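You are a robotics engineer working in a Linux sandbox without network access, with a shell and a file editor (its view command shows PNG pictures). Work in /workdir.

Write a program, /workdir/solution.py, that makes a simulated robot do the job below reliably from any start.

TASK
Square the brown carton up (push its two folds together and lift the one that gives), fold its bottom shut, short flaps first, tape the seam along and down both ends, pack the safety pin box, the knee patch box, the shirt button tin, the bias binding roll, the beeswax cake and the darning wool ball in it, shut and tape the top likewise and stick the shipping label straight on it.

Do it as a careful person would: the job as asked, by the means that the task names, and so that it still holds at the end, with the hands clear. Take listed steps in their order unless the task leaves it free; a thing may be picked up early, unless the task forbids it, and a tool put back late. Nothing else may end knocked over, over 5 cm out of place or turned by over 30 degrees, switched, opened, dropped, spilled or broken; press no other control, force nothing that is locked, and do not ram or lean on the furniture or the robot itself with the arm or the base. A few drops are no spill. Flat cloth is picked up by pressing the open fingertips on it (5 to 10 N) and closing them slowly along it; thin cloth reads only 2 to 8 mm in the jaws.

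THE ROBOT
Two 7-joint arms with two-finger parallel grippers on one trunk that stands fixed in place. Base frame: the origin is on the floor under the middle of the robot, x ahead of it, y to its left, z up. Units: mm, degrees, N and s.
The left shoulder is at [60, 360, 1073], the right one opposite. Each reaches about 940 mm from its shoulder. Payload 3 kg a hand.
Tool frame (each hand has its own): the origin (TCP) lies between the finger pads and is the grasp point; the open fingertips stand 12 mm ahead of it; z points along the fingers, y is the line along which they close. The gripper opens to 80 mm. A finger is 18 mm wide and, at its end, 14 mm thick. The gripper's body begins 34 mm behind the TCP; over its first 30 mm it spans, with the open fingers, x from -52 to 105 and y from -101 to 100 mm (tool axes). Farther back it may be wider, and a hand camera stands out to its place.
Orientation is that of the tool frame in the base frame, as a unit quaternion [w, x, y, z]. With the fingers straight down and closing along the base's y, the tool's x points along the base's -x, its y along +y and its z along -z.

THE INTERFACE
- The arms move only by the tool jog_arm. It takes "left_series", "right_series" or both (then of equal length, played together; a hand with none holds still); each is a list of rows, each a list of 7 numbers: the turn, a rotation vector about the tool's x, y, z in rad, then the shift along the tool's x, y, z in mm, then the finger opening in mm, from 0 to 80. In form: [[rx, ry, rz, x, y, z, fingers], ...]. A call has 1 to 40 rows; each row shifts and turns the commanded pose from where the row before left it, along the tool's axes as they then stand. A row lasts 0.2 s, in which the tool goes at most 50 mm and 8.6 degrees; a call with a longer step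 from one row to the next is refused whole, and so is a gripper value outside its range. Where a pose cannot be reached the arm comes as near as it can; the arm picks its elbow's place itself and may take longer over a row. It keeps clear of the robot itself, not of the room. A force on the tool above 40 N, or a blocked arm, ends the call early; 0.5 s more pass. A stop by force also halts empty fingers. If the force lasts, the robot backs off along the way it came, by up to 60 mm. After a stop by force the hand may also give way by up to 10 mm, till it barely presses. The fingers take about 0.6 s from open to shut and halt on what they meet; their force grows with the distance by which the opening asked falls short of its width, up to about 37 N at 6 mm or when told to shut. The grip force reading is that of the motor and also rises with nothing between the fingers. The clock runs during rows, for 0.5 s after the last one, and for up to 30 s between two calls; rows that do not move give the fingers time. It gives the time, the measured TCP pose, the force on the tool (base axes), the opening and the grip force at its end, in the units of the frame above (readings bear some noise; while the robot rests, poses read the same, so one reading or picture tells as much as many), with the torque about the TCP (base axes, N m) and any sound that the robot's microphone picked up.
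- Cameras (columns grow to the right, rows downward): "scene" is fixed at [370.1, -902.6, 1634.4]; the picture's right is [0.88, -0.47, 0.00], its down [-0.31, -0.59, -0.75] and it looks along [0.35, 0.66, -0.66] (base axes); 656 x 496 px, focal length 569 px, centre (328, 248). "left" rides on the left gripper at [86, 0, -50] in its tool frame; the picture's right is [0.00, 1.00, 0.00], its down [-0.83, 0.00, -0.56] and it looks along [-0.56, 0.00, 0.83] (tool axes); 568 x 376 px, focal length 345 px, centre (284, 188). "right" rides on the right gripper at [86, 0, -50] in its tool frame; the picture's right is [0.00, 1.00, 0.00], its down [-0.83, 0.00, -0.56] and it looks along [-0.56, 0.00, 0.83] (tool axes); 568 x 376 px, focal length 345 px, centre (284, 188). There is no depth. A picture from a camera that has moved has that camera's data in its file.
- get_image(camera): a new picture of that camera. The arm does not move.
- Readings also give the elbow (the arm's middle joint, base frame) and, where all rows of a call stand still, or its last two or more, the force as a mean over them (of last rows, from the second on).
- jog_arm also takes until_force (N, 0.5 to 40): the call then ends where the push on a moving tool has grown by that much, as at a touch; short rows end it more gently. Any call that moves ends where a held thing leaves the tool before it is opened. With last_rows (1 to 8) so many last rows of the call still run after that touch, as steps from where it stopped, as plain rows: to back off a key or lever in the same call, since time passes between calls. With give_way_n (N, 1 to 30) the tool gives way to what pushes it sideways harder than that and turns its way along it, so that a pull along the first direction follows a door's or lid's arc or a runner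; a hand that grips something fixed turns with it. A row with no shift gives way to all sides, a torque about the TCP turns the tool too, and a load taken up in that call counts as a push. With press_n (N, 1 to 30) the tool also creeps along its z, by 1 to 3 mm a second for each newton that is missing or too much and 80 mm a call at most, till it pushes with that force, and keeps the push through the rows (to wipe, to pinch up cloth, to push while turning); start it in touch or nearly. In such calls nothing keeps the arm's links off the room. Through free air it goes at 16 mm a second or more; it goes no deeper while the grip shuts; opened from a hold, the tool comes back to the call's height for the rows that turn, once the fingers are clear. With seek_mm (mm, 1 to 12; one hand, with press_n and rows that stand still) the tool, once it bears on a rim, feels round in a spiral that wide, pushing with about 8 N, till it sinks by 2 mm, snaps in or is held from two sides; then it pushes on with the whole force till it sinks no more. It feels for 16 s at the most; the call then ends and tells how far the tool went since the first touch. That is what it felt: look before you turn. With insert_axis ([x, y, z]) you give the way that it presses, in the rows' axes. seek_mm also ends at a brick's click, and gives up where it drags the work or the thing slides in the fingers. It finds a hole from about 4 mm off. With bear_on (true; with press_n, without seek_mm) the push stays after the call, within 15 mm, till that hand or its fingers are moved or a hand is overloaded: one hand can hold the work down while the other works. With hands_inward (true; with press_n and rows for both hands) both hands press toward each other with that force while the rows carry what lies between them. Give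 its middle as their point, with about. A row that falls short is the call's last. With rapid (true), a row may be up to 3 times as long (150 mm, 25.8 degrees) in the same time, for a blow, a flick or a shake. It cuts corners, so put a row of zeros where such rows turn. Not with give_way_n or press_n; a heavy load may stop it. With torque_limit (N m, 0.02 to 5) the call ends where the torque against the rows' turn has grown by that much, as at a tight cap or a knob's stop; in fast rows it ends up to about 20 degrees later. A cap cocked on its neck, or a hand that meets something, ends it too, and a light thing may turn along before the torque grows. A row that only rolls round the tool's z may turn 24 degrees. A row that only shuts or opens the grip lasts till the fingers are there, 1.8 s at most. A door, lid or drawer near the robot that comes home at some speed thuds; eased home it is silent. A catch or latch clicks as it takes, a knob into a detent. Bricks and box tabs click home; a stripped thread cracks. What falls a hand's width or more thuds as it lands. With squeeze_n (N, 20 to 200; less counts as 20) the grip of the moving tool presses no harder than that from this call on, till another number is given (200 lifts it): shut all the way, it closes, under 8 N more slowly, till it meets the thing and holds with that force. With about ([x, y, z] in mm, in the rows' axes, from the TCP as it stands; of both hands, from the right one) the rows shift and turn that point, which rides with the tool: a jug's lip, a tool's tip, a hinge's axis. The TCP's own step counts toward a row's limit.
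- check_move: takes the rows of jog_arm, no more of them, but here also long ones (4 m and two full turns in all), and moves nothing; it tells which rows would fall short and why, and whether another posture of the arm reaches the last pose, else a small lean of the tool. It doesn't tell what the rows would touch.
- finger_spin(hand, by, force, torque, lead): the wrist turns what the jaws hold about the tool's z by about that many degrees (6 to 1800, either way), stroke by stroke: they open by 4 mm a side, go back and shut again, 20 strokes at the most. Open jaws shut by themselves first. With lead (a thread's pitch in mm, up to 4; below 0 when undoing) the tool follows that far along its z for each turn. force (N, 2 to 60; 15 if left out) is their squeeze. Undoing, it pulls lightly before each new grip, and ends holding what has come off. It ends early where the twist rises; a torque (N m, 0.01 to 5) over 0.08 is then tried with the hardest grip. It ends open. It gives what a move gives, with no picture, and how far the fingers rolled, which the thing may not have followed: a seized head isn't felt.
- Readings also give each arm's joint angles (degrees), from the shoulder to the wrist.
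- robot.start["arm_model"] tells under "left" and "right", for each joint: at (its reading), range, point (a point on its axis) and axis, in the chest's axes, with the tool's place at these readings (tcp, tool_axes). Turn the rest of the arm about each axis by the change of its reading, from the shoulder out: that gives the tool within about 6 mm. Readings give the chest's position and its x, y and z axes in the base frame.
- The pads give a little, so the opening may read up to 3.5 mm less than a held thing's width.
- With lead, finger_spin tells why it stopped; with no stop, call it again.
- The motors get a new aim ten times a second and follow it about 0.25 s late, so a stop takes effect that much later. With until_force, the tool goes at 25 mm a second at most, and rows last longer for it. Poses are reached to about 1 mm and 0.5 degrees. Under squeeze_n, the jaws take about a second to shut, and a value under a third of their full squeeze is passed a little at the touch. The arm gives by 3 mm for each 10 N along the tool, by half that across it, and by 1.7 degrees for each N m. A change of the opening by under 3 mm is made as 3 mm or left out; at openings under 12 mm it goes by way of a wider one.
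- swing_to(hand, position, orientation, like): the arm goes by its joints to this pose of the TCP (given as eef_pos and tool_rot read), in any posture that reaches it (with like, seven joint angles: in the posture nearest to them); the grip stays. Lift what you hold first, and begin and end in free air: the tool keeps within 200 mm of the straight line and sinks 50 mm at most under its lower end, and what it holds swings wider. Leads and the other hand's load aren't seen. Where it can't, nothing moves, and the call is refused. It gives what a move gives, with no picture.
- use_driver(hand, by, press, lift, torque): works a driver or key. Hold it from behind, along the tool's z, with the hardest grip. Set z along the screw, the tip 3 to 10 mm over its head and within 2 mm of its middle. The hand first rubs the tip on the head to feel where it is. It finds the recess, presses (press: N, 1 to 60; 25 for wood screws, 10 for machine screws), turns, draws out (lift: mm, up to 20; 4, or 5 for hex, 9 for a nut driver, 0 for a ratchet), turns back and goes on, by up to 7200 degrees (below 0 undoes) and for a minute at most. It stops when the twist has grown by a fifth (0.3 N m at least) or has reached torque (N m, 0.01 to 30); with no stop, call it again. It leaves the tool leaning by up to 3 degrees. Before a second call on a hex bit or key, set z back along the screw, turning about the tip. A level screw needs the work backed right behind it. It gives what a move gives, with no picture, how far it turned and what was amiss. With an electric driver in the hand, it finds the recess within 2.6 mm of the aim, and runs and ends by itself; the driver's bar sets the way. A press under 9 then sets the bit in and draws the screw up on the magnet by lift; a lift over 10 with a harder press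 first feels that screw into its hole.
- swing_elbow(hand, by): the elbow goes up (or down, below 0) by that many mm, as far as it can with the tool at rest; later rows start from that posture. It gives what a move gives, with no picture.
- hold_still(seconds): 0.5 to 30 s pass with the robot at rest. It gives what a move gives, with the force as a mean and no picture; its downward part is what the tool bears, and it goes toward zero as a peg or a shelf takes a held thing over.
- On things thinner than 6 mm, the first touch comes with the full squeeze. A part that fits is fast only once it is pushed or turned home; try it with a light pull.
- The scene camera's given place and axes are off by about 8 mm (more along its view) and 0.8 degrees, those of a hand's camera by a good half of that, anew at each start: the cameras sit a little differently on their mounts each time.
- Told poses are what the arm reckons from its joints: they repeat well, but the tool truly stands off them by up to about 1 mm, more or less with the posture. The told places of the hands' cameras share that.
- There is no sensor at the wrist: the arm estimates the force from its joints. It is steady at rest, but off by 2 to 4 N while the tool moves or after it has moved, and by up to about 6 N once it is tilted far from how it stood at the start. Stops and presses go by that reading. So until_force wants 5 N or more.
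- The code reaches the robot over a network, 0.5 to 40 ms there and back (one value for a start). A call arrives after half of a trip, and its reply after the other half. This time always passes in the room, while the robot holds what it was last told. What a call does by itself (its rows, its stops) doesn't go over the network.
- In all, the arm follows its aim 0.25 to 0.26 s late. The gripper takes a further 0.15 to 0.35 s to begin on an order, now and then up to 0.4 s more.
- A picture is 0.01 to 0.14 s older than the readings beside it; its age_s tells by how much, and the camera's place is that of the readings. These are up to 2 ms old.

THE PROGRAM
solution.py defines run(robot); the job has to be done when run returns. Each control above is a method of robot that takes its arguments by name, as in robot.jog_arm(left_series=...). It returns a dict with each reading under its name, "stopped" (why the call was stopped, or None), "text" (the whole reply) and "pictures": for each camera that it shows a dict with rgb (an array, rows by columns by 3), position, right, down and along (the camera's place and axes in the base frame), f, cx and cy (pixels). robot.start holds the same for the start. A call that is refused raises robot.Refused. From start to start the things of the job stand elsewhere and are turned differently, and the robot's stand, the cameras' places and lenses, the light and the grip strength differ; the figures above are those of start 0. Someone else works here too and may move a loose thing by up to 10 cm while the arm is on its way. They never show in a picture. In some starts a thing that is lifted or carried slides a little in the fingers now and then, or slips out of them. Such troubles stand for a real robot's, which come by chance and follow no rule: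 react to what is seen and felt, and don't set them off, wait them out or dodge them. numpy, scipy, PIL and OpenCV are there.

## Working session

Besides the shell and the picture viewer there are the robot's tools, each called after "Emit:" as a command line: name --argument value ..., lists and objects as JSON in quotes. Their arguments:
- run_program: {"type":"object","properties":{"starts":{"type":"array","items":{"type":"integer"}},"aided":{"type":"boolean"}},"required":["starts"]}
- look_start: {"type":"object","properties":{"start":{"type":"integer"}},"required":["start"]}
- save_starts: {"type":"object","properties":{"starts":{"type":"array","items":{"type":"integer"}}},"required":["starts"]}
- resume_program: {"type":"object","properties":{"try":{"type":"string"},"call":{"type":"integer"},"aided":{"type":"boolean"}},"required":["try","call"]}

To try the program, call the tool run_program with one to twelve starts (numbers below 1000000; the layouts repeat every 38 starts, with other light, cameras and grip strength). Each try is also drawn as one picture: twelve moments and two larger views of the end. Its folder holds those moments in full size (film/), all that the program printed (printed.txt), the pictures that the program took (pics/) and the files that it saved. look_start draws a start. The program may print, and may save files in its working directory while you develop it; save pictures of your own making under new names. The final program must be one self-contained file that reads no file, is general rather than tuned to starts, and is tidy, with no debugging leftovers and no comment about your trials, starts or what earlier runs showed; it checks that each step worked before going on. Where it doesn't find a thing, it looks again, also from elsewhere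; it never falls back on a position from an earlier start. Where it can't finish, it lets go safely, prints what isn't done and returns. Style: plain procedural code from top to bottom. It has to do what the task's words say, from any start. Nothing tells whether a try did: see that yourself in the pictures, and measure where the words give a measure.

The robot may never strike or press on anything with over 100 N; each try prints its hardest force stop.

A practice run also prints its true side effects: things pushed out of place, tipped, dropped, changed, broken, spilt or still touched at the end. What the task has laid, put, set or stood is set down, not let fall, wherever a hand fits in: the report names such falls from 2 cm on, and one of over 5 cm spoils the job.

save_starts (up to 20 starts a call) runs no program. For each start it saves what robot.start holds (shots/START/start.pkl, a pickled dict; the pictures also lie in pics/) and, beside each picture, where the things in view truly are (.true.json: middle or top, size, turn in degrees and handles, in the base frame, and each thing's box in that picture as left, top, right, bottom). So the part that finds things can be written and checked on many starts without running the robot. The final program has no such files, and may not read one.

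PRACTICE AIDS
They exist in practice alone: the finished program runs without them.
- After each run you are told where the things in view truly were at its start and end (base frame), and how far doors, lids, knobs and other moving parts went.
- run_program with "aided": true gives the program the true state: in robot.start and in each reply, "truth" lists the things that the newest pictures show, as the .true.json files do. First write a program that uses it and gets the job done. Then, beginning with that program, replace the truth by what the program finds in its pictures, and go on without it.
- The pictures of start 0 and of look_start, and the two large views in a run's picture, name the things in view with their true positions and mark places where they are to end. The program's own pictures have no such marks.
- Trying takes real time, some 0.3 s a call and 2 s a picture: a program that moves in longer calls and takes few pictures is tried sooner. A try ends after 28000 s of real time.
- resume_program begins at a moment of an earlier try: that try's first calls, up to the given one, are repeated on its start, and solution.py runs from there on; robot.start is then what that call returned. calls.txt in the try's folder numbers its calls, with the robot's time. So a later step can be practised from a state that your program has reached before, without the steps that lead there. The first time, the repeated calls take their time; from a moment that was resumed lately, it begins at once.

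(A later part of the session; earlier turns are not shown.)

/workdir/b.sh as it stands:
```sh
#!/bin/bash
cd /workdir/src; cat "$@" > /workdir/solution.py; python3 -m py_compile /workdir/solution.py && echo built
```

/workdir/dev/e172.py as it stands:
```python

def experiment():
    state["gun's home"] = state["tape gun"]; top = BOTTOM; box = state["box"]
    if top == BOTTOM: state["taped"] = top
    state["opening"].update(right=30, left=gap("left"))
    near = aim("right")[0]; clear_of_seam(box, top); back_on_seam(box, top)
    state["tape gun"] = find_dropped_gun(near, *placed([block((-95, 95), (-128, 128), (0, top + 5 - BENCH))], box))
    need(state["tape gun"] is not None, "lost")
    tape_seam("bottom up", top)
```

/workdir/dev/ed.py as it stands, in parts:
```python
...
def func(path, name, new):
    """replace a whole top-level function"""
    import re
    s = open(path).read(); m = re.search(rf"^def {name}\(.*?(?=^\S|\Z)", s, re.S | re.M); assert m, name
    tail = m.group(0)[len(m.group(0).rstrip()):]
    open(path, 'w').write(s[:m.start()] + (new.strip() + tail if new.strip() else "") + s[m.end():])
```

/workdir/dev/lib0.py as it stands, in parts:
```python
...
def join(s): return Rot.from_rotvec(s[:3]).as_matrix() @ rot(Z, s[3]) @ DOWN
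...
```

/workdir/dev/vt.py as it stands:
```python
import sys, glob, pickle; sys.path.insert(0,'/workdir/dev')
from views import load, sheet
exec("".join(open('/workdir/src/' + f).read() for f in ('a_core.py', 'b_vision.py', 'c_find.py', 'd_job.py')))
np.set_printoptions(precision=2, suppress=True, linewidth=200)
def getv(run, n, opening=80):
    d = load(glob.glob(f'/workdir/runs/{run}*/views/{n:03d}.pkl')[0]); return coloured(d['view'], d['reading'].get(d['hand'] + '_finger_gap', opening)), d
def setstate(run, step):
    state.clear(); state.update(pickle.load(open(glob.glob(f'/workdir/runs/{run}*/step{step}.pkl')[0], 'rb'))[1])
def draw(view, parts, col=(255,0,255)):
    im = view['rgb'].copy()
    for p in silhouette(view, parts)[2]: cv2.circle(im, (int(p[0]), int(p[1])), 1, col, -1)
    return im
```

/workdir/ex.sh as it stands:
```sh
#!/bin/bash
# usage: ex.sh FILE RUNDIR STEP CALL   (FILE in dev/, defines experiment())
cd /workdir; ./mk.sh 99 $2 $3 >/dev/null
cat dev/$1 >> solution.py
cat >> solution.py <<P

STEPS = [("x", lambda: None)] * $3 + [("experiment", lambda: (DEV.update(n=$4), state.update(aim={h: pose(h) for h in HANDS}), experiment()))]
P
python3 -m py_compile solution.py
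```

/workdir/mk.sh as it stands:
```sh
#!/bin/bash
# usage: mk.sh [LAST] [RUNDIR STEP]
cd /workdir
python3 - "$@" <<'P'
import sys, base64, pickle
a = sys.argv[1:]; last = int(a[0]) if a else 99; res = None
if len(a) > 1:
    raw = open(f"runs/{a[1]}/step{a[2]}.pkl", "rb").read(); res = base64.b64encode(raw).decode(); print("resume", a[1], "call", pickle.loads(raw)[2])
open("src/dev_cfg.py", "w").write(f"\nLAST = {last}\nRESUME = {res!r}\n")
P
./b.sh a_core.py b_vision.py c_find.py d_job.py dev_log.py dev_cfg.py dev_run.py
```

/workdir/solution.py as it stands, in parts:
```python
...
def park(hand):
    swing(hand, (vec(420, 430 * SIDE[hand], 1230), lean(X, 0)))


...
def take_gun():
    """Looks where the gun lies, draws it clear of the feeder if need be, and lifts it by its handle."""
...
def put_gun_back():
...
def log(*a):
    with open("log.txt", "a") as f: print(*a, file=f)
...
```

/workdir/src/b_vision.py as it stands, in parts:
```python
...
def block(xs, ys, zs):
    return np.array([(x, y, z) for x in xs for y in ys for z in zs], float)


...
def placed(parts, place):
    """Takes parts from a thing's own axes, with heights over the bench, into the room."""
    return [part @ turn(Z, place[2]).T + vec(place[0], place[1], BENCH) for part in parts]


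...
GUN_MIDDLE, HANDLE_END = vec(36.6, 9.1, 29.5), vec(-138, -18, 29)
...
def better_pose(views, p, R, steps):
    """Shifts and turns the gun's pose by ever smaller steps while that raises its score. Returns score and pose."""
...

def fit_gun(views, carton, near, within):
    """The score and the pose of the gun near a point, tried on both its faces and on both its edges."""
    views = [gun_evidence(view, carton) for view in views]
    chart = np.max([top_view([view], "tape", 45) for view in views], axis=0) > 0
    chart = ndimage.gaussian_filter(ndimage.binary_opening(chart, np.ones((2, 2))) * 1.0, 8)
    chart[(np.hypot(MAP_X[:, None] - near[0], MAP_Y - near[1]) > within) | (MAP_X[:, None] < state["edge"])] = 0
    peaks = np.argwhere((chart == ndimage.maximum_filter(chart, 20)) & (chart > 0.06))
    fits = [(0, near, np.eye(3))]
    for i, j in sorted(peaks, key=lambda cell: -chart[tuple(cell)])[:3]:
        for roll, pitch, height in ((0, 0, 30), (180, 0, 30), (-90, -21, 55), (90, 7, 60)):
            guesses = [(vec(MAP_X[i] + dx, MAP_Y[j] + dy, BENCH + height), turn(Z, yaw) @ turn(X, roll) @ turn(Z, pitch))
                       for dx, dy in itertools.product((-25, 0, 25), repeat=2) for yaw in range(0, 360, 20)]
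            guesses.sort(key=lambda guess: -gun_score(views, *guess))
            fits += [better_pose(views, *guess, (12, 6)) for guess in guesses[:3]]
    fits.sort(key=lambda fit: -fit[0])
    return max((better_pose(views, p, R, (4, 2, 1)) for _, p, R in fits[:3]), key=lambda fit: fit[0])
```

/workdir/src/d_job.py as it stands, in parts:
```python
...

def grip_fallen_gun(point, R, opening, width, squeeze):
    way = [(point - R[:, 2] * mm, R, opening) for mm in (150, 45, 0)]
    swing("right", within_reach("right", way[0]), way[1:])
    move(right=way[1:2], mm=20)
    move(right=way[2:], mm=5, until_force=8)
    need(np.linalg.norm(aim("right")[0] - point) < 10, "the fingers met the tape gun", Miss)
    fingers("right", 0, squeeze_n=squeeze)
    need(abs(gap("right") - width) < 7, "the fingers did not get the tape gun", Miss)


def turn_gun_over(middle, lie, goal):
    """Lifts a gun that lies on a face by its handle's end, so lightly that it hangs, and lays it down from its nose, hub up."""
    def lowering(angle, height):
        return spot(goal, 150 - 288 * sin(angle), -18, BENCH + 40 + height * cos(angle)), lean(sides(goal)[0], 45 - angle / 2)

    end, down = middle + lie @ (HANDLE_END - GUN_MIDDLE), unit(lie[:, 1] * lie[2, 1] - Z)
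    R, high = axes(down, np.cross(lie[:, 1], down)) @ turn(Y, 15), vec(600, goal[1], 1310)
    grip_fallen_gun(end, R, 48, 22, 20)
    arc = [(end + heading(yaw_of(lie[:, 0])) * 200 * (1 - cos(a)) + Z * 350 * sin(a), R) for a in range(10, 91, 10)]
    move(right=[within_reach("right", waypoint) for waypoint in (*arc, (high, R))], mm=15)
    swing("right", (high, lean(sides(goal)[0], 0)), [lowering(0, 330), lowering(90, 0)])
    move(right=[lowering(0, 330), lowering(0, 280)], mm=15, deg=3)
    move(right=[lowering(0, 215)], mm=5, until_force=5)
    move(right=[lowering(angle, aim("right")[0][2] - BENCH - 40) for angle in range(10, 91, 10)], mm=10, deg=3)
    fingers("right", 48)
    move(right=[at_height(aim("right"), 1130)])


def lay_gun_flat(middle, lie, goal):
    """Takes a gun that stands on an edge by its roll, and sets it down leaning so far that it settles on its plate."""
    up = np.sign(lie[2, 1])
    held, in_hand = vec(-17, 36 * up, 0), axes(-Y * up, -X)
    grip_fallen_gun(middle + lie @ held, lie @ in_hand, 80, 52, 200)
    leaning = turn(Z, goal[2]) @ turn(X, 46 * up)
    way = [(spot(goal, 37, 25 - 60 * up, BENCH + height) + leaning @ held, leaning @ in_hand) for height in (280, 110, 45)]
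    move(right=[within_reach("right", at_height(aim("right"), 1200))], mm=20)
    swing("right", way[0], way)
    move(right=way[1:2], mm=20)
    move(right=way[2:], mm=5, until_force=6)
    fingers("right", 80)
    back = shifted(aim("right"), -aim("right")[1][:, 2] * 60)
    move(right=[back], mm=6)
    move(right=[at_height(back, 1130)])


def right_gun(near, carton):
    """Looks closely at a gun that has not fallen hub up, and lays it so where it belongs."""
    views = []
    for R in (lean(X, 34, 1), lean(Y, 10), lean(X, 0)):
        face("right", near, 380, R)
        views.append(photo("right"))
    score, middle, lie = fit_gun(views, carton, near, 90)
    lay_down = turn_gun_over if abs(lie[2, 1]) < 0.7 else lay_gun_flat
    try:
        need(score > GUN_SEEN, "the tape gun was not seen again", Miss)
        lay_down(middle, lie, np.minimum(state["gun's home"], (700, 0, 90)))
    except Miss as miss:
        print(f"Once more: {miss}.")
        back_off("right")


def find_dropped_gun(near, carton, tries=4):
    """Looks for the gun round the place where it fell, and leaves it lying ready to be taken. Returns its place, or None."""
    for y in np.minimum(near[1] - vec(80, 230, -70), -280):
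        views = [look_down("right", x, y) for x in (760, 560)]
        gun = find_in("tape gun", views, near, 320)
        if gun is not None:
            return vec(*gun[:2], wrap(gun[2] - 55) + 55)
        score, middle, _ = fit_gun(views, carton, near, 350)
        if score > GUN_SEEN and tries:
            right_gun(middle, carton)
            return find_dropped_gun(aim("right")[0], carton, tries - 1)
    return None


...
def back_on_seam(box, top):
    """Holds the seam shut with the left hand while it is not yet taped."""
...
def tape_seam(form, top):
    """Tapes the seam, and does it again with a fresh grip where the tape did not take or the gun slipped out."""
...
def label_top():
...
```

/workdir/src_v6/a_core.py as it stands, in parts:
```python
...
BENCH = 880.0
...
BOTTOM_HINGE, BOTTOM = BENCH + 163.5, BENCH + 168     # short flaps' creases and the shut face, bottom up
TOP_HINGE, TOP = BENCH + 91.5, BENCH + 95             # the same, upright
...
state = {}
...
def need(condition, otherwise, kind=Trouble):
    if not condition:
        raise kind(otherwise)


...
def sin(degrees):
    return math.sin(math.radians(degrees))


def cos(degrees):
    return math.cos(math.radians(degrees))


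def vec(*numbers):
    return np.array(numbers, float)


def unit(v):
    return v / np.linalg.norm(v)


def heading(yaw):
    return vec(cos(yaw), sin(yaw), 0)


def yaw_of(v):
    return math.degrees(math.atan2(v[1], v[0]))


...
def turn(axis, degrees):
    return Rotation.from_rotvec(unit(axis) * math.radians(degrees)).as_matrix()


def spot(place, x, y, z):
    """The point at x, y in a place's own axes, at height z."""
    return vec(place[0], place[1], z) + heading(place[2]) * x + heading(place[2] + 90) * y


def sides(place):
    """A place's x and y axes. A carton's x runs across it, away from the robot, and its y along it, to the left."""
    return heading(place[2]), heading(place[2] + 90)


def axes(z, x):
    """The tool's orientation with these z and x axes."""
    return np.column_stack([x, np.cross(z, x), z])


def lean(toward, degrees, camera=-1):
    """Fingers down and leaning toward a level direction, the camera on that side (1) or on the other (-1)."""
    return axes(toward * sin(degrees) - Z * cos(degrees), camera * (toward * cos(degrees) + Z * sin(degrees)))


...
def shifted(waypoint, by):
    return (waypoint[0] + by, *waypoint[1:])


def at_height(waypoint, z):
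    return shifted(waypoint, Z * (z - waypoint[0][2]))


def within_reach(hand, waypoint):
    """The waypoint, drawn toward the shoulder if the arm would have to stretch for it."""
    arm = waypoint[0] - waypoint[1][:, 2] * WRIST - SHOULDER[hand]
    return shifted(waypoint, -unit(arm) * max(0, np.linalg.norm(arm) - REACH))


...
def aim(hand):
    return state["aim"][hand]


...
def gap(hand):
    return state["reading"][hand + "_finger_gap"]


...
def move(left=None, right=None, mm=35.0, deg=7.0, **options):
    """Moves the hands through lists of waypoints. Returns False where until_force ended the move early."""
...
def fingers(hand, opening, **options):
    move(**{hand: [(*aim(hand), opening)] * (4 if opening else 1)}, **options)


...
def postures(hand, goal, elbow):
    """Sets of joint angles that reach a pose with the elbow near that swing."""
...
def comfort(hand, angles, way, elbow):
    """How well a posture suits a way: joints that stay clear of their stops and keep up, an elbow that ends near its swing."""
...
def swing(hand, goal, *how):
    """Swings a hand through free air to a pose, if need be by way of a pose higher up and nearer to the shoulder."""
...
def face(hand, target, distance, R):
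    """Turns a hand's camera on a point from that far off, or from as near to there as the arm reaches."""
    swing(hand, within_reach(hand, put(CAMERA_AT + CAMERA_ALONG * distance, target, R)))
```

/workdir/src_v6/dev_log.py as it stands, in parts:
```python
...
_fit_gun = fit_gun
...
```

View /tmp/m.png

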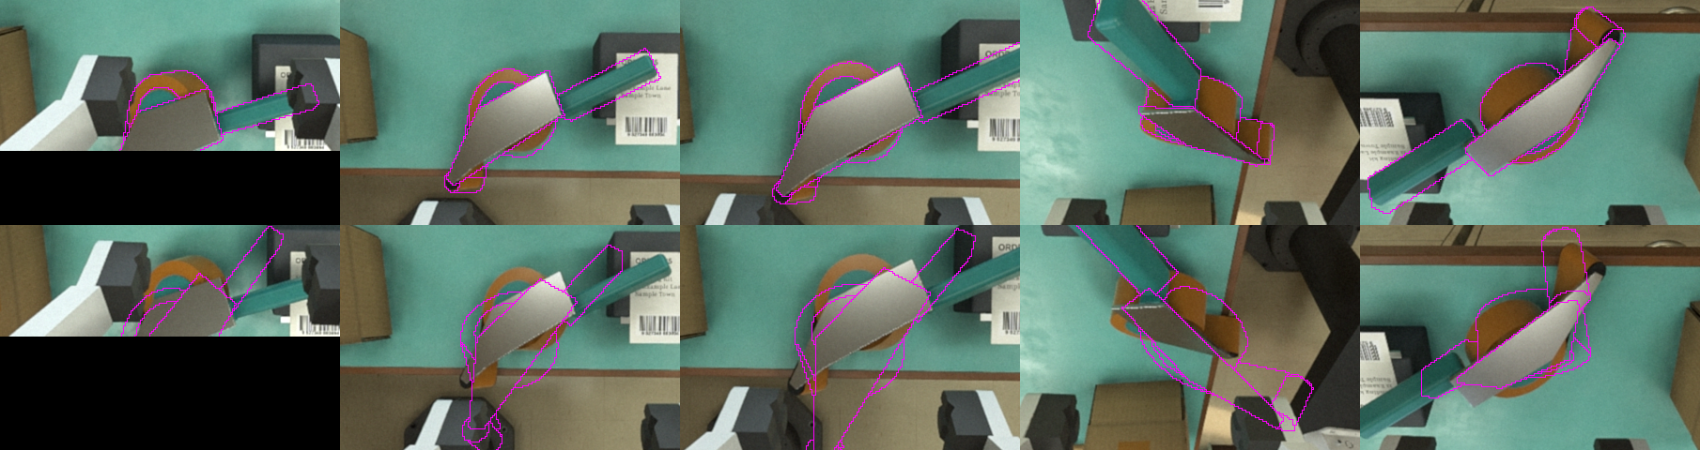

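```bash
cd /workdir; python3 - <<'E'
import sys; sys.path.insert(0,'dev'); from ed import *
sub(B, '''def fit_gun(views, carton, near, within):
    """The score and the pose of the gun near a point, tried on both its faces and on both its edges."""''',
'''def fit_gun(views, carton, near, within, lie=np.eye(3)):
    """The score and the pose of the gun near a point, tried with these axes there, on both its faces and on both its edges."""''')
sub(B, '''    fits = [(0, near, np.eye(3))]
''', '''    fits = [better_pose(views, near, lie, (6,))]
''')
func(D, 'grip_fallen_gun', '''def grip_fallen_gun(point, R, tilt, opening, width, squeeze):
    """Grips a point of the gun, with the hand the other way round if need be and its camera's side raised by tilt."""
    for turned in (R @ turn(Y, tilt), R @ turn(Z, 180) @ turn(Y, tilt)):
        way = [(point - turned[:, 2] * mm, turned, opening) for mm in (45, 0)]
        over = within_reach("right", shifted(way[0], -turned[:, 2] * 100))
        if all(postures("right", waypoint, 0) for waypoint in (over, *way)):
            break
    swing("right", over, way)
    move(right=way[:1], mm=20)
    move(right=way[1:], mm=5, until_force=8)
    need(np.linalg.norm(aim("right")[0] - point) < 10, "the fingers met the tape gun", Miss)
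    fingers("right", 0, squeeze_n=squeeze)
    need(abs(gap("right") - width) < 7, "the fingers did not get the tape gun", Miss)
    return turned
''')
func(D, 'turn_gun_over', '''def turn_gun_over(middle, lie, goal):
    """Lifts a gun that lies on a face by its handle's end, so lightly that it hangs, and lays it down from its nose, hub up."""
    end, down = middle + lie @ (HANDLE_END - GUN_MIDDLE), unit(lie[:, 1] * lie[2, 1] - Z)
    R = grip_fallen_gun(end, axes(down, np.cross(lie[:, 1], down)), 15, 48, 22, 20)
    ahead, camera, high = sides(goal)[0], -np.sign(R[:, 1] @ lie[:, 1]), vec(600, goal[1], 1310)

    def lowering(angle, height):
        return spot(goal, 150 - 288 * sin(angle), -18, BENCH + 40 + height * cos(angle)), lean(ahead, 45 - angle / 2, camera)

    arc = [(end + heading(yaw_of(lie[:, 0])) * 200 * (1 - cos(a)) + Z * 350 * sin(a), R) for a in range(10, 91, 10)]
    move(right=[within_reach("right", waypoint) for waypoint in (*arc, (high, R))], mm=15)
    swing("right", (high, lean(ahead, 0, camera)), [lowering(0, 330), lowering(90, 0)])
    move(right=[lowering(0, 330), lowering(0, 280)], mm=15, deg=3)
    move(right=[lowering(0, 215)], mm=5, until_force=5)
    move(right=[lowering(angle, aim("right")[0][2] - BENCH - 40) for angle in range(10, 91, 10)], mm=10, deg=3)
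    fingers("right", 48)
    move(right=[at_height(aim("right"), 1130)])
''')
sub(D, '''    held, in_hand = vec(-17, 36 * up, 0), axes(-Y * up, -X)
    grip_fallen_gun(middle + lie @ held, lie @ in_hand, 80, 52, 200)
    leaning = turn(Z, goal[2]) @ turn(X, 46 * up)
''', '''    held, leaning = vec(-17, 36 * up, 0), turn(Z, goal[2]) @ turn(X, 46 * up)
    in_hand = lie.T @ grip_fallen_gun(middle + lie @ held, lie @ axes(-Y * up, -X), 0, 80, 52, 200)
''')
sub(D, 'def right_gun(near, carton):', 'def right_gun(middle, lie, carton):')
sub(D, 'face("right", near, 380, R)', 'face("right", middle, 380, R)')
sub(D, 'fit_gun(views, carton, near, 90)', 'fit_gun(views, carton, middle, 90, lie)')
sub(D, '''        score, middle, _ = fit_gun(views, carton, near, 350)''', '''        score, middle, lie = fit_gun(views, carton, near, 350)''')
sub(D, 'right_gun(middle, carton)', 'right_gun(middle, lie, carton)')
sub(L, 'def fit_gun(views, carton, near, within):\n    sc, p, R = _fit_gun(views, carton, near, within)', 'def fit_gun(*a):\n    sc, p, R = _fit_gun(*a)')
E
cd dev; cat > g10.py <<'E'
import vt, time, sys
from vt import *
setstate('111_start172', 4)
def ok(*ws): return all(postures("right", w, 0) for w in ws)
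def grip(point, R, tilt):
    for k, turned in enumerate((R @ turn(Y, tilt), R @ turn(Z, 180) @ turn(Y, tilt))):
        way = [(point - turned[:, 2] * mm, turned) for mm in (45, 0)]
        over = within_reach("right", shifted(way[0], -turned[:, 2] * 100))
        if ok(over, *way): return str(k)
    return 'X'
def job(a):
    kind, x, y = a; s = ''
    for yaw in range(0, 360, 30):
        if kind == 'A':
            lie = turn(Z, yaw) @ turn(X, 180); s += grip(vec(x, y, 910) + lie @ (HANDLE_END - GUN_MIDDLE), axes(-Z, np.cross(lie[:, 1], -Z)), 15)
        else:
            up = kind; lie = turn(Z, yaw) @ turn(X, 90 * up) @ turn(Z, 7 if up > 0 else -21); s += grip(vec(x, y, 935) + lie @ vec(-17, 36 * up, 0), lie @ axes(-Y * up, -X), 0)
    return f"{kind} {x} {y} {s}"
def job2(a):
    goal = vec(*a, 0); s = ''
    for up in (1, -1):
        for rnd in (0, 180):
            held, leaning = vec(-17, 36 * up, 0), turn(X, 46 * up)
            way = [(spot(goal, 37, 25 - 60 * up, BENCH + height) + leaning @ held, leaning @ axes(-Y * up, -X) @ turn(Z, rnd)) for height in (280, 110, 45)]
            c = [comfort("right", q, way, 0) for e in (0, 25, -25) for q in postures("right", way[0], e)]; s += f" B{up}/{rnd}:{max(c, default=-99):.0f}"
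    for camera in (-1, 1):
        low = lambda angle, height: (spot(goal, 150 - 288 * sin(angle), -18, BENCH + 40 + height * cos(angle)), lean(X, 45 - angle / 2, camera))
        way = [(vec(600, goal[1], 1310), lean(X, 0, camera)), low(0, 330), low(0, 230), low(45, 230), low(90, 0)]
        c = [comfort("right", q, way, 0) for e in (0, 25, -25) for q in postures("right", way[0], e)]; s += f" A{camera}:{max(c, default=-99):.0f}"
    return f"{a} {s}"
if __name__ == '__main__':
    state["reading"] = getv('115_start172', 143)[1]['reading']
    from multiprocessing import Pool
    with Pool(2) as P:
        print("\n".join(P.map(job2, [(546, -435), (600, -300), (700, -270), (700, -470)])))
        print("\n".join(P.map(job, [(k, x, y) for k in ('A', 1, -1) for x, y in ((540, -400), (720, -300), (720, -480))])))
E
time OMP_NUM_THREADS=1 timeout 200 python3 g10.py
```

```text
multiprocessing.pool.RemoteTraceback: 
"""
Traceback (most recent call last):
  File "/workdir/dev/g10.py", line 25, in job2
    c = [comfort("right", q, way, 0) for e in (0, 25, -25) for q in postures("right", way[0], e)]; s += f" B{up}/{rnd}:{max(c, default=-99):.0f}"
         ~~~~~~~^^^^^^^^^^^^^^^^^^^^
  File "<string>", line 279, in comfort
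  File "<string>", line 175, in joints
KeyError: 'right_joint angles'
"""

The above exception was the direct cause of the following exception:

Traceback (most recent call last):
  File "/workdir/dev/g10.py", line 35, in <module>
    print("\n".join(P.map(job2, [(546, -435), (600, -300), (700, -270), (700, -470)])))
                    ~~~~~^^^^^^^^^^^^^^^^^^^^^^^^^^^^^^^^^^^^^^^^^^^^^^^^^^^^^^^^^^^^
KeyError: 'right_joint angles'

real	0m0.786s
user	0m1.042s
sys	0m0.068s
```

```bash
cd /workdir/dev; sed -i "s|state\[\"reading\"\] = getv.*|state['reading'] = {'right_joint angles': [-10,-34,0,128,0,86,-11]}|" g10.py; time OMP_NUM_THREADS=1 timeout 280 python3 g10.py
```

```text
(546, -435)  B1/0:24 B1/180:24 B-1/0:24 B-1/180:-23 A-1:10 A1:-5
(600, -300)  B1/0:24 B1/180:24 B-1/0:24 B-1/180:5 A-1:18 A1:18
(700, -270)  B1/0:23 B1/180:23 B-1/0:23 B-1/180:8 A-1:24 A1:24
(700, -470)  B1/0:23 B1/180:23 B-1/0:23 B-1/180:-1 A-1:24 A1:15
A 540 -400 100000000000
A 720 -300 000001111000
A 720 -480 000011111000
1 540 -400 000000000000
1 720 -300 000000000000
1 720 -480 000000000000
-1 540 -400 000000000000
-1 720 -300 000000000000
-1 720 -480 000000X00000
real	0m39.146s
user	1m11.828s
sys	0m0.064s
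```

```bash
cd /workdir; ./ex.sh e172.py 111_start172 4 131
```

```text
(no output)
```

Emit:
resume_program --try "111_start172" --call 131 --aided true

```text
start 172: the program ran to its end; ended at 330 s after 28 calls; force stops 0; side effects: none; picture: runs/116_start172/film.png
truly, at the start (base frame, mm): brown carton middle [635.0, -60.0, 882.0], turned -90.0 degrees; safety pin box middle [665.0, 319.0, 896.0], turned -75.0 degrees; brown carton inside top [595.0, -60.0, 958.0], turned -90.0 degrees; knee patch box middle [683.0, 228.0, 898.0], turned -83.0 degrees; shirt button tin middle [700.0, 138.0, 897.0], turned -75.0 degrees; bias binding roll middle [755.0, 336.0, 899.0], turned -83.0 degrees; beeswax cake middle [773.0, 246.0, 896.0], turned -75.0 degrees; darning wool ball middle [791.0, 156.0, 901.0], turned -83.0 degrees; shipping label middle [584.0, -560.0, 955.0], turned -90.0 degrees; order tray middle [728.0, 237.0, 887.0], turned -79.0 degrees; brown carton back bottom flap middle [551.0, -210.0, 891.0], turned to 0.0 degrees (shut 90.0, open 0.0); brown carton back wall middle [635.0, -210.0, 891.0], turned to 178.0 degrees (shut 90.0, open 0.0); brown carton front bottom flap middle [551.0, -60.0, 882.0], turned to 0.0 degrees (shut 90.0, open 0.0); brown carton left bottom flap middle [555.0, -25.0, 888.0], turned to 0.0 degrees (shut 90.0, open 0.0); brown carton left wall middle [635.0, -25.0, 888.0], turned to 2.0 degrees (shut 90.0, open 0.0); brown carton back top flap middle [719.0, -210.0, 891.0], turned to 0.0 degrees (shut 90.0, open 0.0)
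truly, at the end (base frame, mm): brown carton middle [512.0, -71.0, 1001.0], turned -83.0 degrees; safety pin box middle [665.0, 319.0, 896.0], turned -75.0 degrees; knee patch box middle [683.0, 228.0, 898.0], turned -83.0 degrees; shirt button tin middle [700.0, 138.0, 897.0], turned -75.0 degrees; bias binding roll middle [755.0, 336.0, 899.0], turned -83.0 degrees; beeswax cake middle [773.0, 246.0, 896.0], turned -75.0 degrees; darning wool ball middle [791.0, 156.0, 901.0], turned -83.0 degrees; shipping label middle [584.0, -560.0, 955.0], turned -90.0 degrees; teal tape gun middle [660.0, -418.0, 909.0], turned 0.0 degrees; label feeder middle [610.0, -560.0, 917.0], turned -90.0 degrees; gummed tape dispenser lever middle [705.0, 672.0, 1066.0], turned to -0.0 degrees (shut 0.0, open 65.0); rubber stamp middle [670.0, 510.0, 919.0], turned -90.0 degrees; brown carton right top flap middle [602.0, -172.0, 922.0], turned to 1.1 degrees (shut 90.0, open 0.0); ink pad middle [850.0, 510.0, 888.0], turned -90.0 degrees; brown carton front bottom flap middle [550.0, -67.0, 1047.0], turned to 90.3 degrees (shut 90.0, open 0.0); brown carton back bottom flap middle [626.0, -56.0, 1047.0], turned to 90.3 degrees (shut 90.0, open 0.0)
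truly, parts that move: brown carton back bottom flap turns from 90 (shut) to 0 (open) degrees: 0 at the start, 0 to 90.3 on the way, 90.3 at the end; brown carton back wall turns from 90 (shut) to 0 (open) degrees: 178 at the start, 89.6 to 178 on the way, 89.6 at the end; brown carton front bottom flap turns from 90 (shut) to 0 (open) degrees: 0 at the start, 0 to 90.3 on the way, 90.3 at the end; brown carton left bottom flap turns from 90 (shut) to 0 (open) degrees: 0 at the start, 0 to 0 on the way, 0 at the end; brown carton left wall turns from 90 (shut) to 0 (open) degrees: 2 at the start, 2 to 2 on the way, 2 at the end; brown carton back top flap turns from 90 (shut) to 0 (open) degrees: 0 at the start, 0 to 0 on the way, 0 at the end; brown carton right wall turns from 90 (shut) to 0 (open) degrees: 90.4 at the start, 90.4 to 90.4 on the way, 90.4 at the end; brown carton right top flap turns from 90 (shut) to 0 (open) degrees: 1.1 at the start, 1.1 to 1.1 on the way, 1.1 at the end
ALL DONE
```

```bash
cd /workdir; cut -c1-200 runs/116_start172/log.txt | tail -n +8
```

```text
   find tape gun [ 664.7 -445.9   -4.7] true ([663.0, -448.0, 909.0], -4.0)
[138] face:340 swi t=297 |r 620,-268,1254.4 F=0.4,-0.9,-0.5 g=49.9 q=-18,2,24,90,9,88,-89
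[139] views_of_carton:799 photo right
[140] face:340 swi t=299 |r 469,-220,1253.5 F=0.1,-0.5,-1.0 g=49.9 q=16,-28,0,122,6,78,-34
[141] views_of_carton:799 photo right
   fit bottom up [ 6.019e+02 -6.120e+01  1.000e-01] -> [590.8 -60.1   6.8] shear 90.5 share 0.96 [87. 88. 88. 88.]
[142] take_gun:1221 swi t=302 |r 618,-460,1113.7 F=1.1,-1.4,-0.9 g=49.9 q=-0,2,-10,110,0,68,-5
[143] has_moved:685 photo right
   find tape gun [ 665.  -447.5   -4.7] true ([663.0, -448.0, 909.0], -4.0)
[144] drag:897 swi t=306 |r 702,-442,1116.5 F=0.5,-0.1,-1.1 g=49.9 q=-9,16,2,90,-1,74,-92
[145] drag:898 jog t=307 |r 702,-442,976.8 F=0.8,-0.6,-0.5 g=69.9
[146] drag:899 jog t=309 |r 701,-442,952.3 F=1.5,0.1,-0.2 g=69.9
[147] drag:900 jog t=310 |r 702,-442,946.2 F=-1.3,-0.1,8.0 g=69.5
[148] drag:901 jog t=310 |r 703,-424,946.4 F=2.1,-3.9,6.3 g=69.7 <tape [664, -431, 909]/-4/0>
[149] drag:902 jog t=313 |r 702,-421,1115.1 F=0.9,-0.8,-1.1 g=69.9
[150] take_gun:1221 swi t=316 |r 619,-442,1113.5 F=2.1,-0.6,-0.1 g=69.9 q=-6,1,-3,111,0,68,-4
[151] has_moved:685 photo right
   find tape gun [ 665.3 -429.5   -4.4] true ([663.0, -431.0, 909.0], -4.0)
[152] take_gun:1230 jog t=318 |r 618,-444,973.0 F=0.6,-0.1,-0.8 g=39.9
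[153] take_gun:1231 jog t=320 |r 619,-444,923.6 F=1.4,-0.8,-0.9 g=39.9
[154] take_gun:1232 jog t=321 |r 619,-444,923.4 F=1.7,-0.6,-0.6 g=21.8
[155] take_gun:1235 jog t=323 |r 616,-435,1053.6 F=1.0,-0.9,-4.7 g=21.8 <tape [660, -418, 1039]/0/1>
[156] put_gun_back:1243 jog t=324 |r 616,-435,963.7 F=0.6,-1.3,-3.7 g=21.8 <tape [660, -418, 949]/0/1>
[157] put_gun_back:1244 jog t=325 |r 616,-435,923.7 F=0.3,-1.4,-3.7 g=21.8 <tape [660, -418, 909]/0/0>
[158] put_gun_back:1245 jog t=327 |r 616,-435,923.4 F=1.7,-2.1,-1.4 g=49.9
[159] put_gun_back:1247 jog t=330 |r 616,-435,1173.2 F=1.4,-1.3,0.2 g=49.9
```

```bash
cd /workdir; grep -E "^\[(13[1-5])\]" runs/111_start172/log.txt | cut -c1-160; grep -E "^\[(36[0-6])\]" runs/111_start154/log.txt | cut -c1-160
cat > dev/e172.py <<'E'

def experiment():
    state["gun's home"] = state["tape gun"]; top = BOTTOM; box = state["box"]; state["taped"] = top
    state["opening"].update(right=50, left=gap("left"))
    state["tape gun"] = find_dropped_gun(vec(657, -362, 1206), *placed([block((-95, 95), (-128, 128), (0, top + 5 - BENCH))], box))
    need(state["tape gun"] is not None, "lost")
    tape_seam("bottom up", top)
E
cat > dev/e154.py <<'E'

def experiment():
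    state["gun's home"] = state["tape gun"]; top = TOP; box = state["box"]
    state["opening"].update(right=50, left=36)
    back_on_seam(box, top)
    state["tape gun"] = find_dropped_gun(vec(596, -158, 1122), *placed([block((-95, 95), (-128, 128), (0, top + 5 - BENCH))], box))
    need(state["tape gun"] is not None, "lost")
    tape_seam("shut", top)
    label_top()
E
./ex.sh e172.py 111_start172 4 133
```

```text
[131] put_gun_back:1169 jog t=274 |r 657,-362,1206.9 F=2.4,-2.6,1.1 g=0.0 <heard: thud> <stopped in row 6 (right hand): the held thing left the tool>
[132] clear_of_seam:1265 jog t=276 |r 657,-362,1206.9 F=3.5,-2.8,0.8 g=49.7
[133] park:323 swi t=280 |r 420,-430,1230.5 F=2.1,-0.5,-0.9 g=49.7 q=-10,-34,-0,128,-0,86,-11
[134] face:340 swi t=285 |r 719,-442,1270.7 F=0.6,-0.8,-0.5 g=49.7 q=-2,0,-6,101,6,45,-191
[135] look_down:596 photo right
[360] run_tape:1203 jog t=756 |l 587,63,991.9 F=-2.1,-1.7,7.8 g=35.8 |r 596,-158,1122.5 F=-0.5,-2.1,-0.9 g=0.0 <stopped in row 28 (right hand): the held thing l
[361] clear_of_seam:1265 jog t=757 |l 587,63,991.9 F=-1.7,-1.5,7.6 g=36.0 |r 597,-158,1124.7 F=-1.7,-1.9,-1.2 g=49.5
[362] park:323 swi t=761 |l 587,63,992.0 F=-1.8,-2.0,8.0 g=36.0 |r 420,-430,1230.2 F=-0.7,-1.5,-0.2 g=49.5 q=-10,-34,-1,128,-0,86,-11
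[363] hold_seam:999 jog t=763 |l 585,62,989.4 F=-2.2,0.9,13.1 g=35.6
[364] face:340 swi t=768 |l 585,62,989.4 F=-2.2,1.1,13.0 g=35.6 |r 719,-279,1270.4 F=-2.0,-1.9,-1.0 g=49.5 q=6,0,2,101,-6,45,-169
[365] look_down:596 photo right
[366] face:340 swi t=770 |l 585,62,989.3 F=-1.3,1.4,12.5 g=35.6 |r 519,-280,1270.3 F=0.1,-1.9,-0.6 g=49.5 q=13,-35,-1,135,-10,47,-163
```

Emit:
resume_program --try "111_start172" --call 133 --aided true

```text
start 172: the program ran to its end; ended at 325 s after 26 calls; force stops 0; side effects: none; picture: runs/117_start172/film.png
truly, at the start (base frame, mm): brown carton middle [635.0, -60.0, 882.0], turned -90.0 degrees; safety pin box middle [665.0, 319.0, 896.0], turned -75.0 degrees; brown carton inside top [595.0, -60.0, 958.0], turned -90.0 degrees; knee patch box middle [683.0, 228.0, 898.0], turned -83.0 degrees; shirt button tin middle [700.0, 138.0, 897.0], turned -75.0 degrees; bias binding roll middle [755.0, 336.0, 899.0], turned -83.0 degrees; beeswax cake middle [773.0, 246.0, 896.0], turned -75.0 degrees; darning wool ball middle [791.0, 156.0, 901.0], turned -83.0 degrees; shipping label middle [584.0, -560.0, 955.0], turned -90.0 degrees; order tray middle [728.0, 237.0, 887.0], turned -79.0 degrees; brown carton back bottom flap middle [551.0, -210.0, 891.0], turned to 0.0 degrees (shut 90.0, open 0.0); brown carton back wall middle [635.0, -210.0, 891.0], turned to 178.0 degrees (shut 90.0, open 0.0); brown carton front bottom flap middle [551.0, -60.0, 882.0], turned to 0.0 degrees (shut 90.0, open 0.0); brown carton left bottom flap middle [555.0, -25.0, 888.0], turned to 0.0 degrees (shut 90.0, open 0.0); brown carton left wall middle [635.0, -25.0, 888.0], turned to 2.0 degrees (shut 90.0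, open 0.0); brown carton back top flap middle [719.0, -210.0, 891.0], turned to 0.0 degrees (shut 90.0, open 0.0)
truly, at the end (base frame, mm): brown carton middle [512.0, -71.0, 1001.0], turned -83.0 degrees; safety pin box middle [665.0, 319.0, 896.0], turned -75.0 degrees; knee patch box middle [683.0, 228.0, 898.0], turned -83.0 degrees; shirt button tin middle [700.0, 138.0, 897.0], turned -75.0 degrees; bias binding roll middle [755.0, 336.0, 899.0], turned -83.0 degrees; beeswax cake middle [773.0, 246.0, 896.0], turned -75.0 degrees; darning wool ball middle [791.0, 156.0, 901.0], turned -83.0 degrees; shipping label middle [584.0, -560.0, 955.0], turned -90.0 degrees; teal tape gun middle [660.0, -418.0, 909.0], turned 0.0 degrees; label feeder middle [610.0, -560.0, 917.0], turned -90.0 degrees; gummed tape dispenser lever middle [705.0, 672.0, 1066.0], turned to -0.0 degrees (shut 0.0, open 65.0); rubber stamp middle [670.0, 510.0, 919.0], turned -90.0 degrees; brown carton right top flap middle [602.0, -172.0, 922.0], turned to 1.1 degrees (shut 90.0, open 0.0); ink pad middle [850.0, 510.0, 888.0], turned -90.0 degrees; brown carton front bottom flap middle [550.0, -67.0, 1047.0], turned to 90.3 degrees (shut 90.0, open 0.0); brown carton back bottom flap middle [626.0, -56.0, 1047.0], turned to 90.3 degrees (shut 90.0, open 0.0)
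truly, parts that move: brown carton back bottom flap turns from 90 (shut) to 0 (open) degrees: 0 at the start, 0 to 90.3 on the way, 90.3 at the end; brown carton back wall turns from 90 (shut) to 0 (open) degrees: 178 at the start, 89.6 to 178 on the way, 89.6 at the end; brown carton front bottom flap turns from 90 (shut) to 0 (open) degrees: 0 at the start, 0 to 90.3 on the way, 90.3 at the end; brown carton left bottom flap turns from 90 (shut) to 0 (open) degrees: 0 at the start, 0 to 0 on the way, 0 at the end; brown carton left wall turns from 90 (shut) to 0 (open) degrees: 2 at the start, 2 to 2 on the way, 2 at the end; brown carton back top flap turns from 90 (shut) to 0 (open) degrees: 0 at the start, 0 to 0 on the way, 0 at the end; brown carton right wall turns from 90 (shut) to 0 (open) degrees: 90.4 at the start, 90.4 to 90.4 on the way, 90.4 at the end; brown carton right top flap turns from 90 (shut) to 0 (open) degrees: 1.1 at the start, 1.1 to 1.1 on the way, 1.1 at the end
ALL DONE
```

```bash
cd /workdir; cut -c1-200 runs/117_start172/log.txt | head -50
```

```text
==== 4 experiment call 92 cpu 0 [ 6.019e+02 -6.120e+01  1.000e-01]
[134] face:340 swi t=287 |r 719,-442,1270.6 F=-0.4,-1.0,1.0 g=49.9 q=-3,0,-5,101,6,45,-191 C[512, -71, 1001]/-83/90 
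[135] look_down:670 photo right
[136] face:340 swi t=290 |r 519,-442,1270.5 F=1.8,-1.1,-0.5 g=49.9 q=22,-40,-26,134,-20,49,-175
[137] look_down:670 photo right
   find tape gun [ 677.1 -446.2    2.8] true ([676.0, -448.0, 909.0], 3.0)
[138] face:340 swi t=293 |r 620,-267,1254.1 F=1.6,-1.0,-0.6 g=49.9 q=8,2,-2,90,10,88,-89
[139] views_of_carton:799 photo right
[140] face:340 swi t=295 |r 469,-220,1254.3 F=-0.1,-1.5,-1.6 g=49.9 q=16,-28,0,122,6,77,-34
[141] views_of_carton:799 photo right
   fit bottom up [ 6.019e+02 -6.120e+01  1.000e-01] -> [591.  -60.1   6.7] shear 90.5 share 0.98 [88. 88. 87. 88.]
[142] take_gun:1221 swi t=297 |r 634,-467,1113.3 F=1.4,-0.5,-0.1 g=49.9 q=-5,5,-6,106,1,70,-14
[143] has_moved:685 photo right
   find tape gun [ 677.4 -447.5    2.9] true ([676.0, -448.0, 909.0], 3.0)
[144] drag:897 swi t=301 |r 714,-437,1115.6 F=1.7,-1.7,-0.3 g=49.9 q=-8,19,2,87,-1,74,-99
[145] drag:898 jog t=302 |r 714,-437,976.5 F=0.4,-0.2,0.4 g=69.9
[146] drag:899 jog t=304 |r 714,-437,952.6 F=0.5,-0.9,-1.2 g=69.9
[147] drag:900 jog t=305 |r 714,-437,946.3 F=0.8,-0.1,7.1 g=69.7
[148] drag:901 jog t=306 |r 714,-412,946.2 F=-1.6,-1.3,5.7 g=69.8 <tape [676, -424, 909]/3/0>
[149] drag:902 jog t=308 |r 713,-412,1115.3 F=0.9,-0.2,-0.1 g=69.9
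[150] take_gun:1221 swi t=311 |r 634,-443,1113.5 F=0.7,-0.8,-0.2 g=69.9 q=-4,4,-4,108,0,68,-12
[151] has_moved:685 photo right
   find tape gun [ 677.2 -422.5    2.9] true ([675.0, -424.0, 909.0], 3.0)
[152] take_gun:1230 jog t=313 |r 634,-443,973.9 F=1.8,-1.0,-0.3 g=39.9
[153] take_gun:1231 jog t=316 |r 634,-443,923.7 F=2.1,-0.3,0.2 g=39.9
[154] take_gun:1232 jog t=317 |r 634,-443,923.7 F=2.1,-0.6,0.5 g=21.8
[155] take_gun:1235 jog t=318 |r 616,-436,1052.4 F=1.3,-2.2,-4.5 g=21.8 <tape [659, -418, 1037]/0/1>
[156] put_gun_back:1243 jog t=319 |r 616,-436,964.1 F=1.2,-0.7,-5.5 g=21.8 <tape [659, -418, 949]/0/0>
[157] put_gun_back:1244 jog t=321 |r 616,-436,923.8 F=0.9,0.2,-2.3 g=21.8 <tape [659, -419, 909]/0/0>
[158] put_gun_back:1245 jog t=323 |r 617,-435,923.6 F=0.5,0.0,0.4 g=49.9
[159] put_gun_back:1247 jog t=325 |r 616,-435,1173.4 F=2.0,-0.2,-0.6 g=49.9
```

```bash
cd /workdir; cat > dev/edrop.py <<'E'

def drops():
    rng = np.random.default_rng(int(state["reading"]["time_s"] * 100) + int(state["box"][0] * 100))
    carton = placed([block((-125, 125), (-190, 190), (0, 12))], state["box"])[0]
    home = state["tape gun"].copy(); home[0] = np.clip(home[0], 600, 700); lab = state["label"]
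    for kind in (0, 2, 1):
        take_gun()
        log("DROP", kind)
        yaw = rng.uniform(-10, 35)
        p, R = [(vec(home[0] - 20, home[1] - 10, 992), turn(Z, yaw) @ turn(X, -90) @ lean(X, 0)),
                (vec(home[0] + 10, home[1] - 20, 1200), turn(Z, yaw) @ turn(X, rng.choice((-35, 35))) @ lean(X, 0)),
                (vec(lab[0] + 70, lab[1] + 75, 1030), turn(Z, yaw) @ turn(X, rng.choice((0, 20))) @ lean(X, 0))][kind]
        try:
            move(right=[at_height(aim("right"), 1150), (vec(*p[:2], max(p[2], 1150)), R), (p, R)])
        except Trouble as t: log("drop trouble", t)
        fingers("right", 80)
        move(right=[shifted(aim("right"), -aim("right")[1][:, 2] * 70)], mm=15)
        near = p
        move(right=[at_height(aim("right"), 1220)]); park("right")
        state["tape gun"] = find_dropped_gun(near, carton)
        log("RESULT", kind, state["tape gun"])
        need(state["tape gun"] is not None, "gun lost")
    take_gun(); put_gun_back()
STEPS = STEPS[:1] + [("drops", drops)]
E
./mk.sh 99 && cat dev/edrop.py >> solution.py && python3 -m py_compile solution.py
```

```text
built
```

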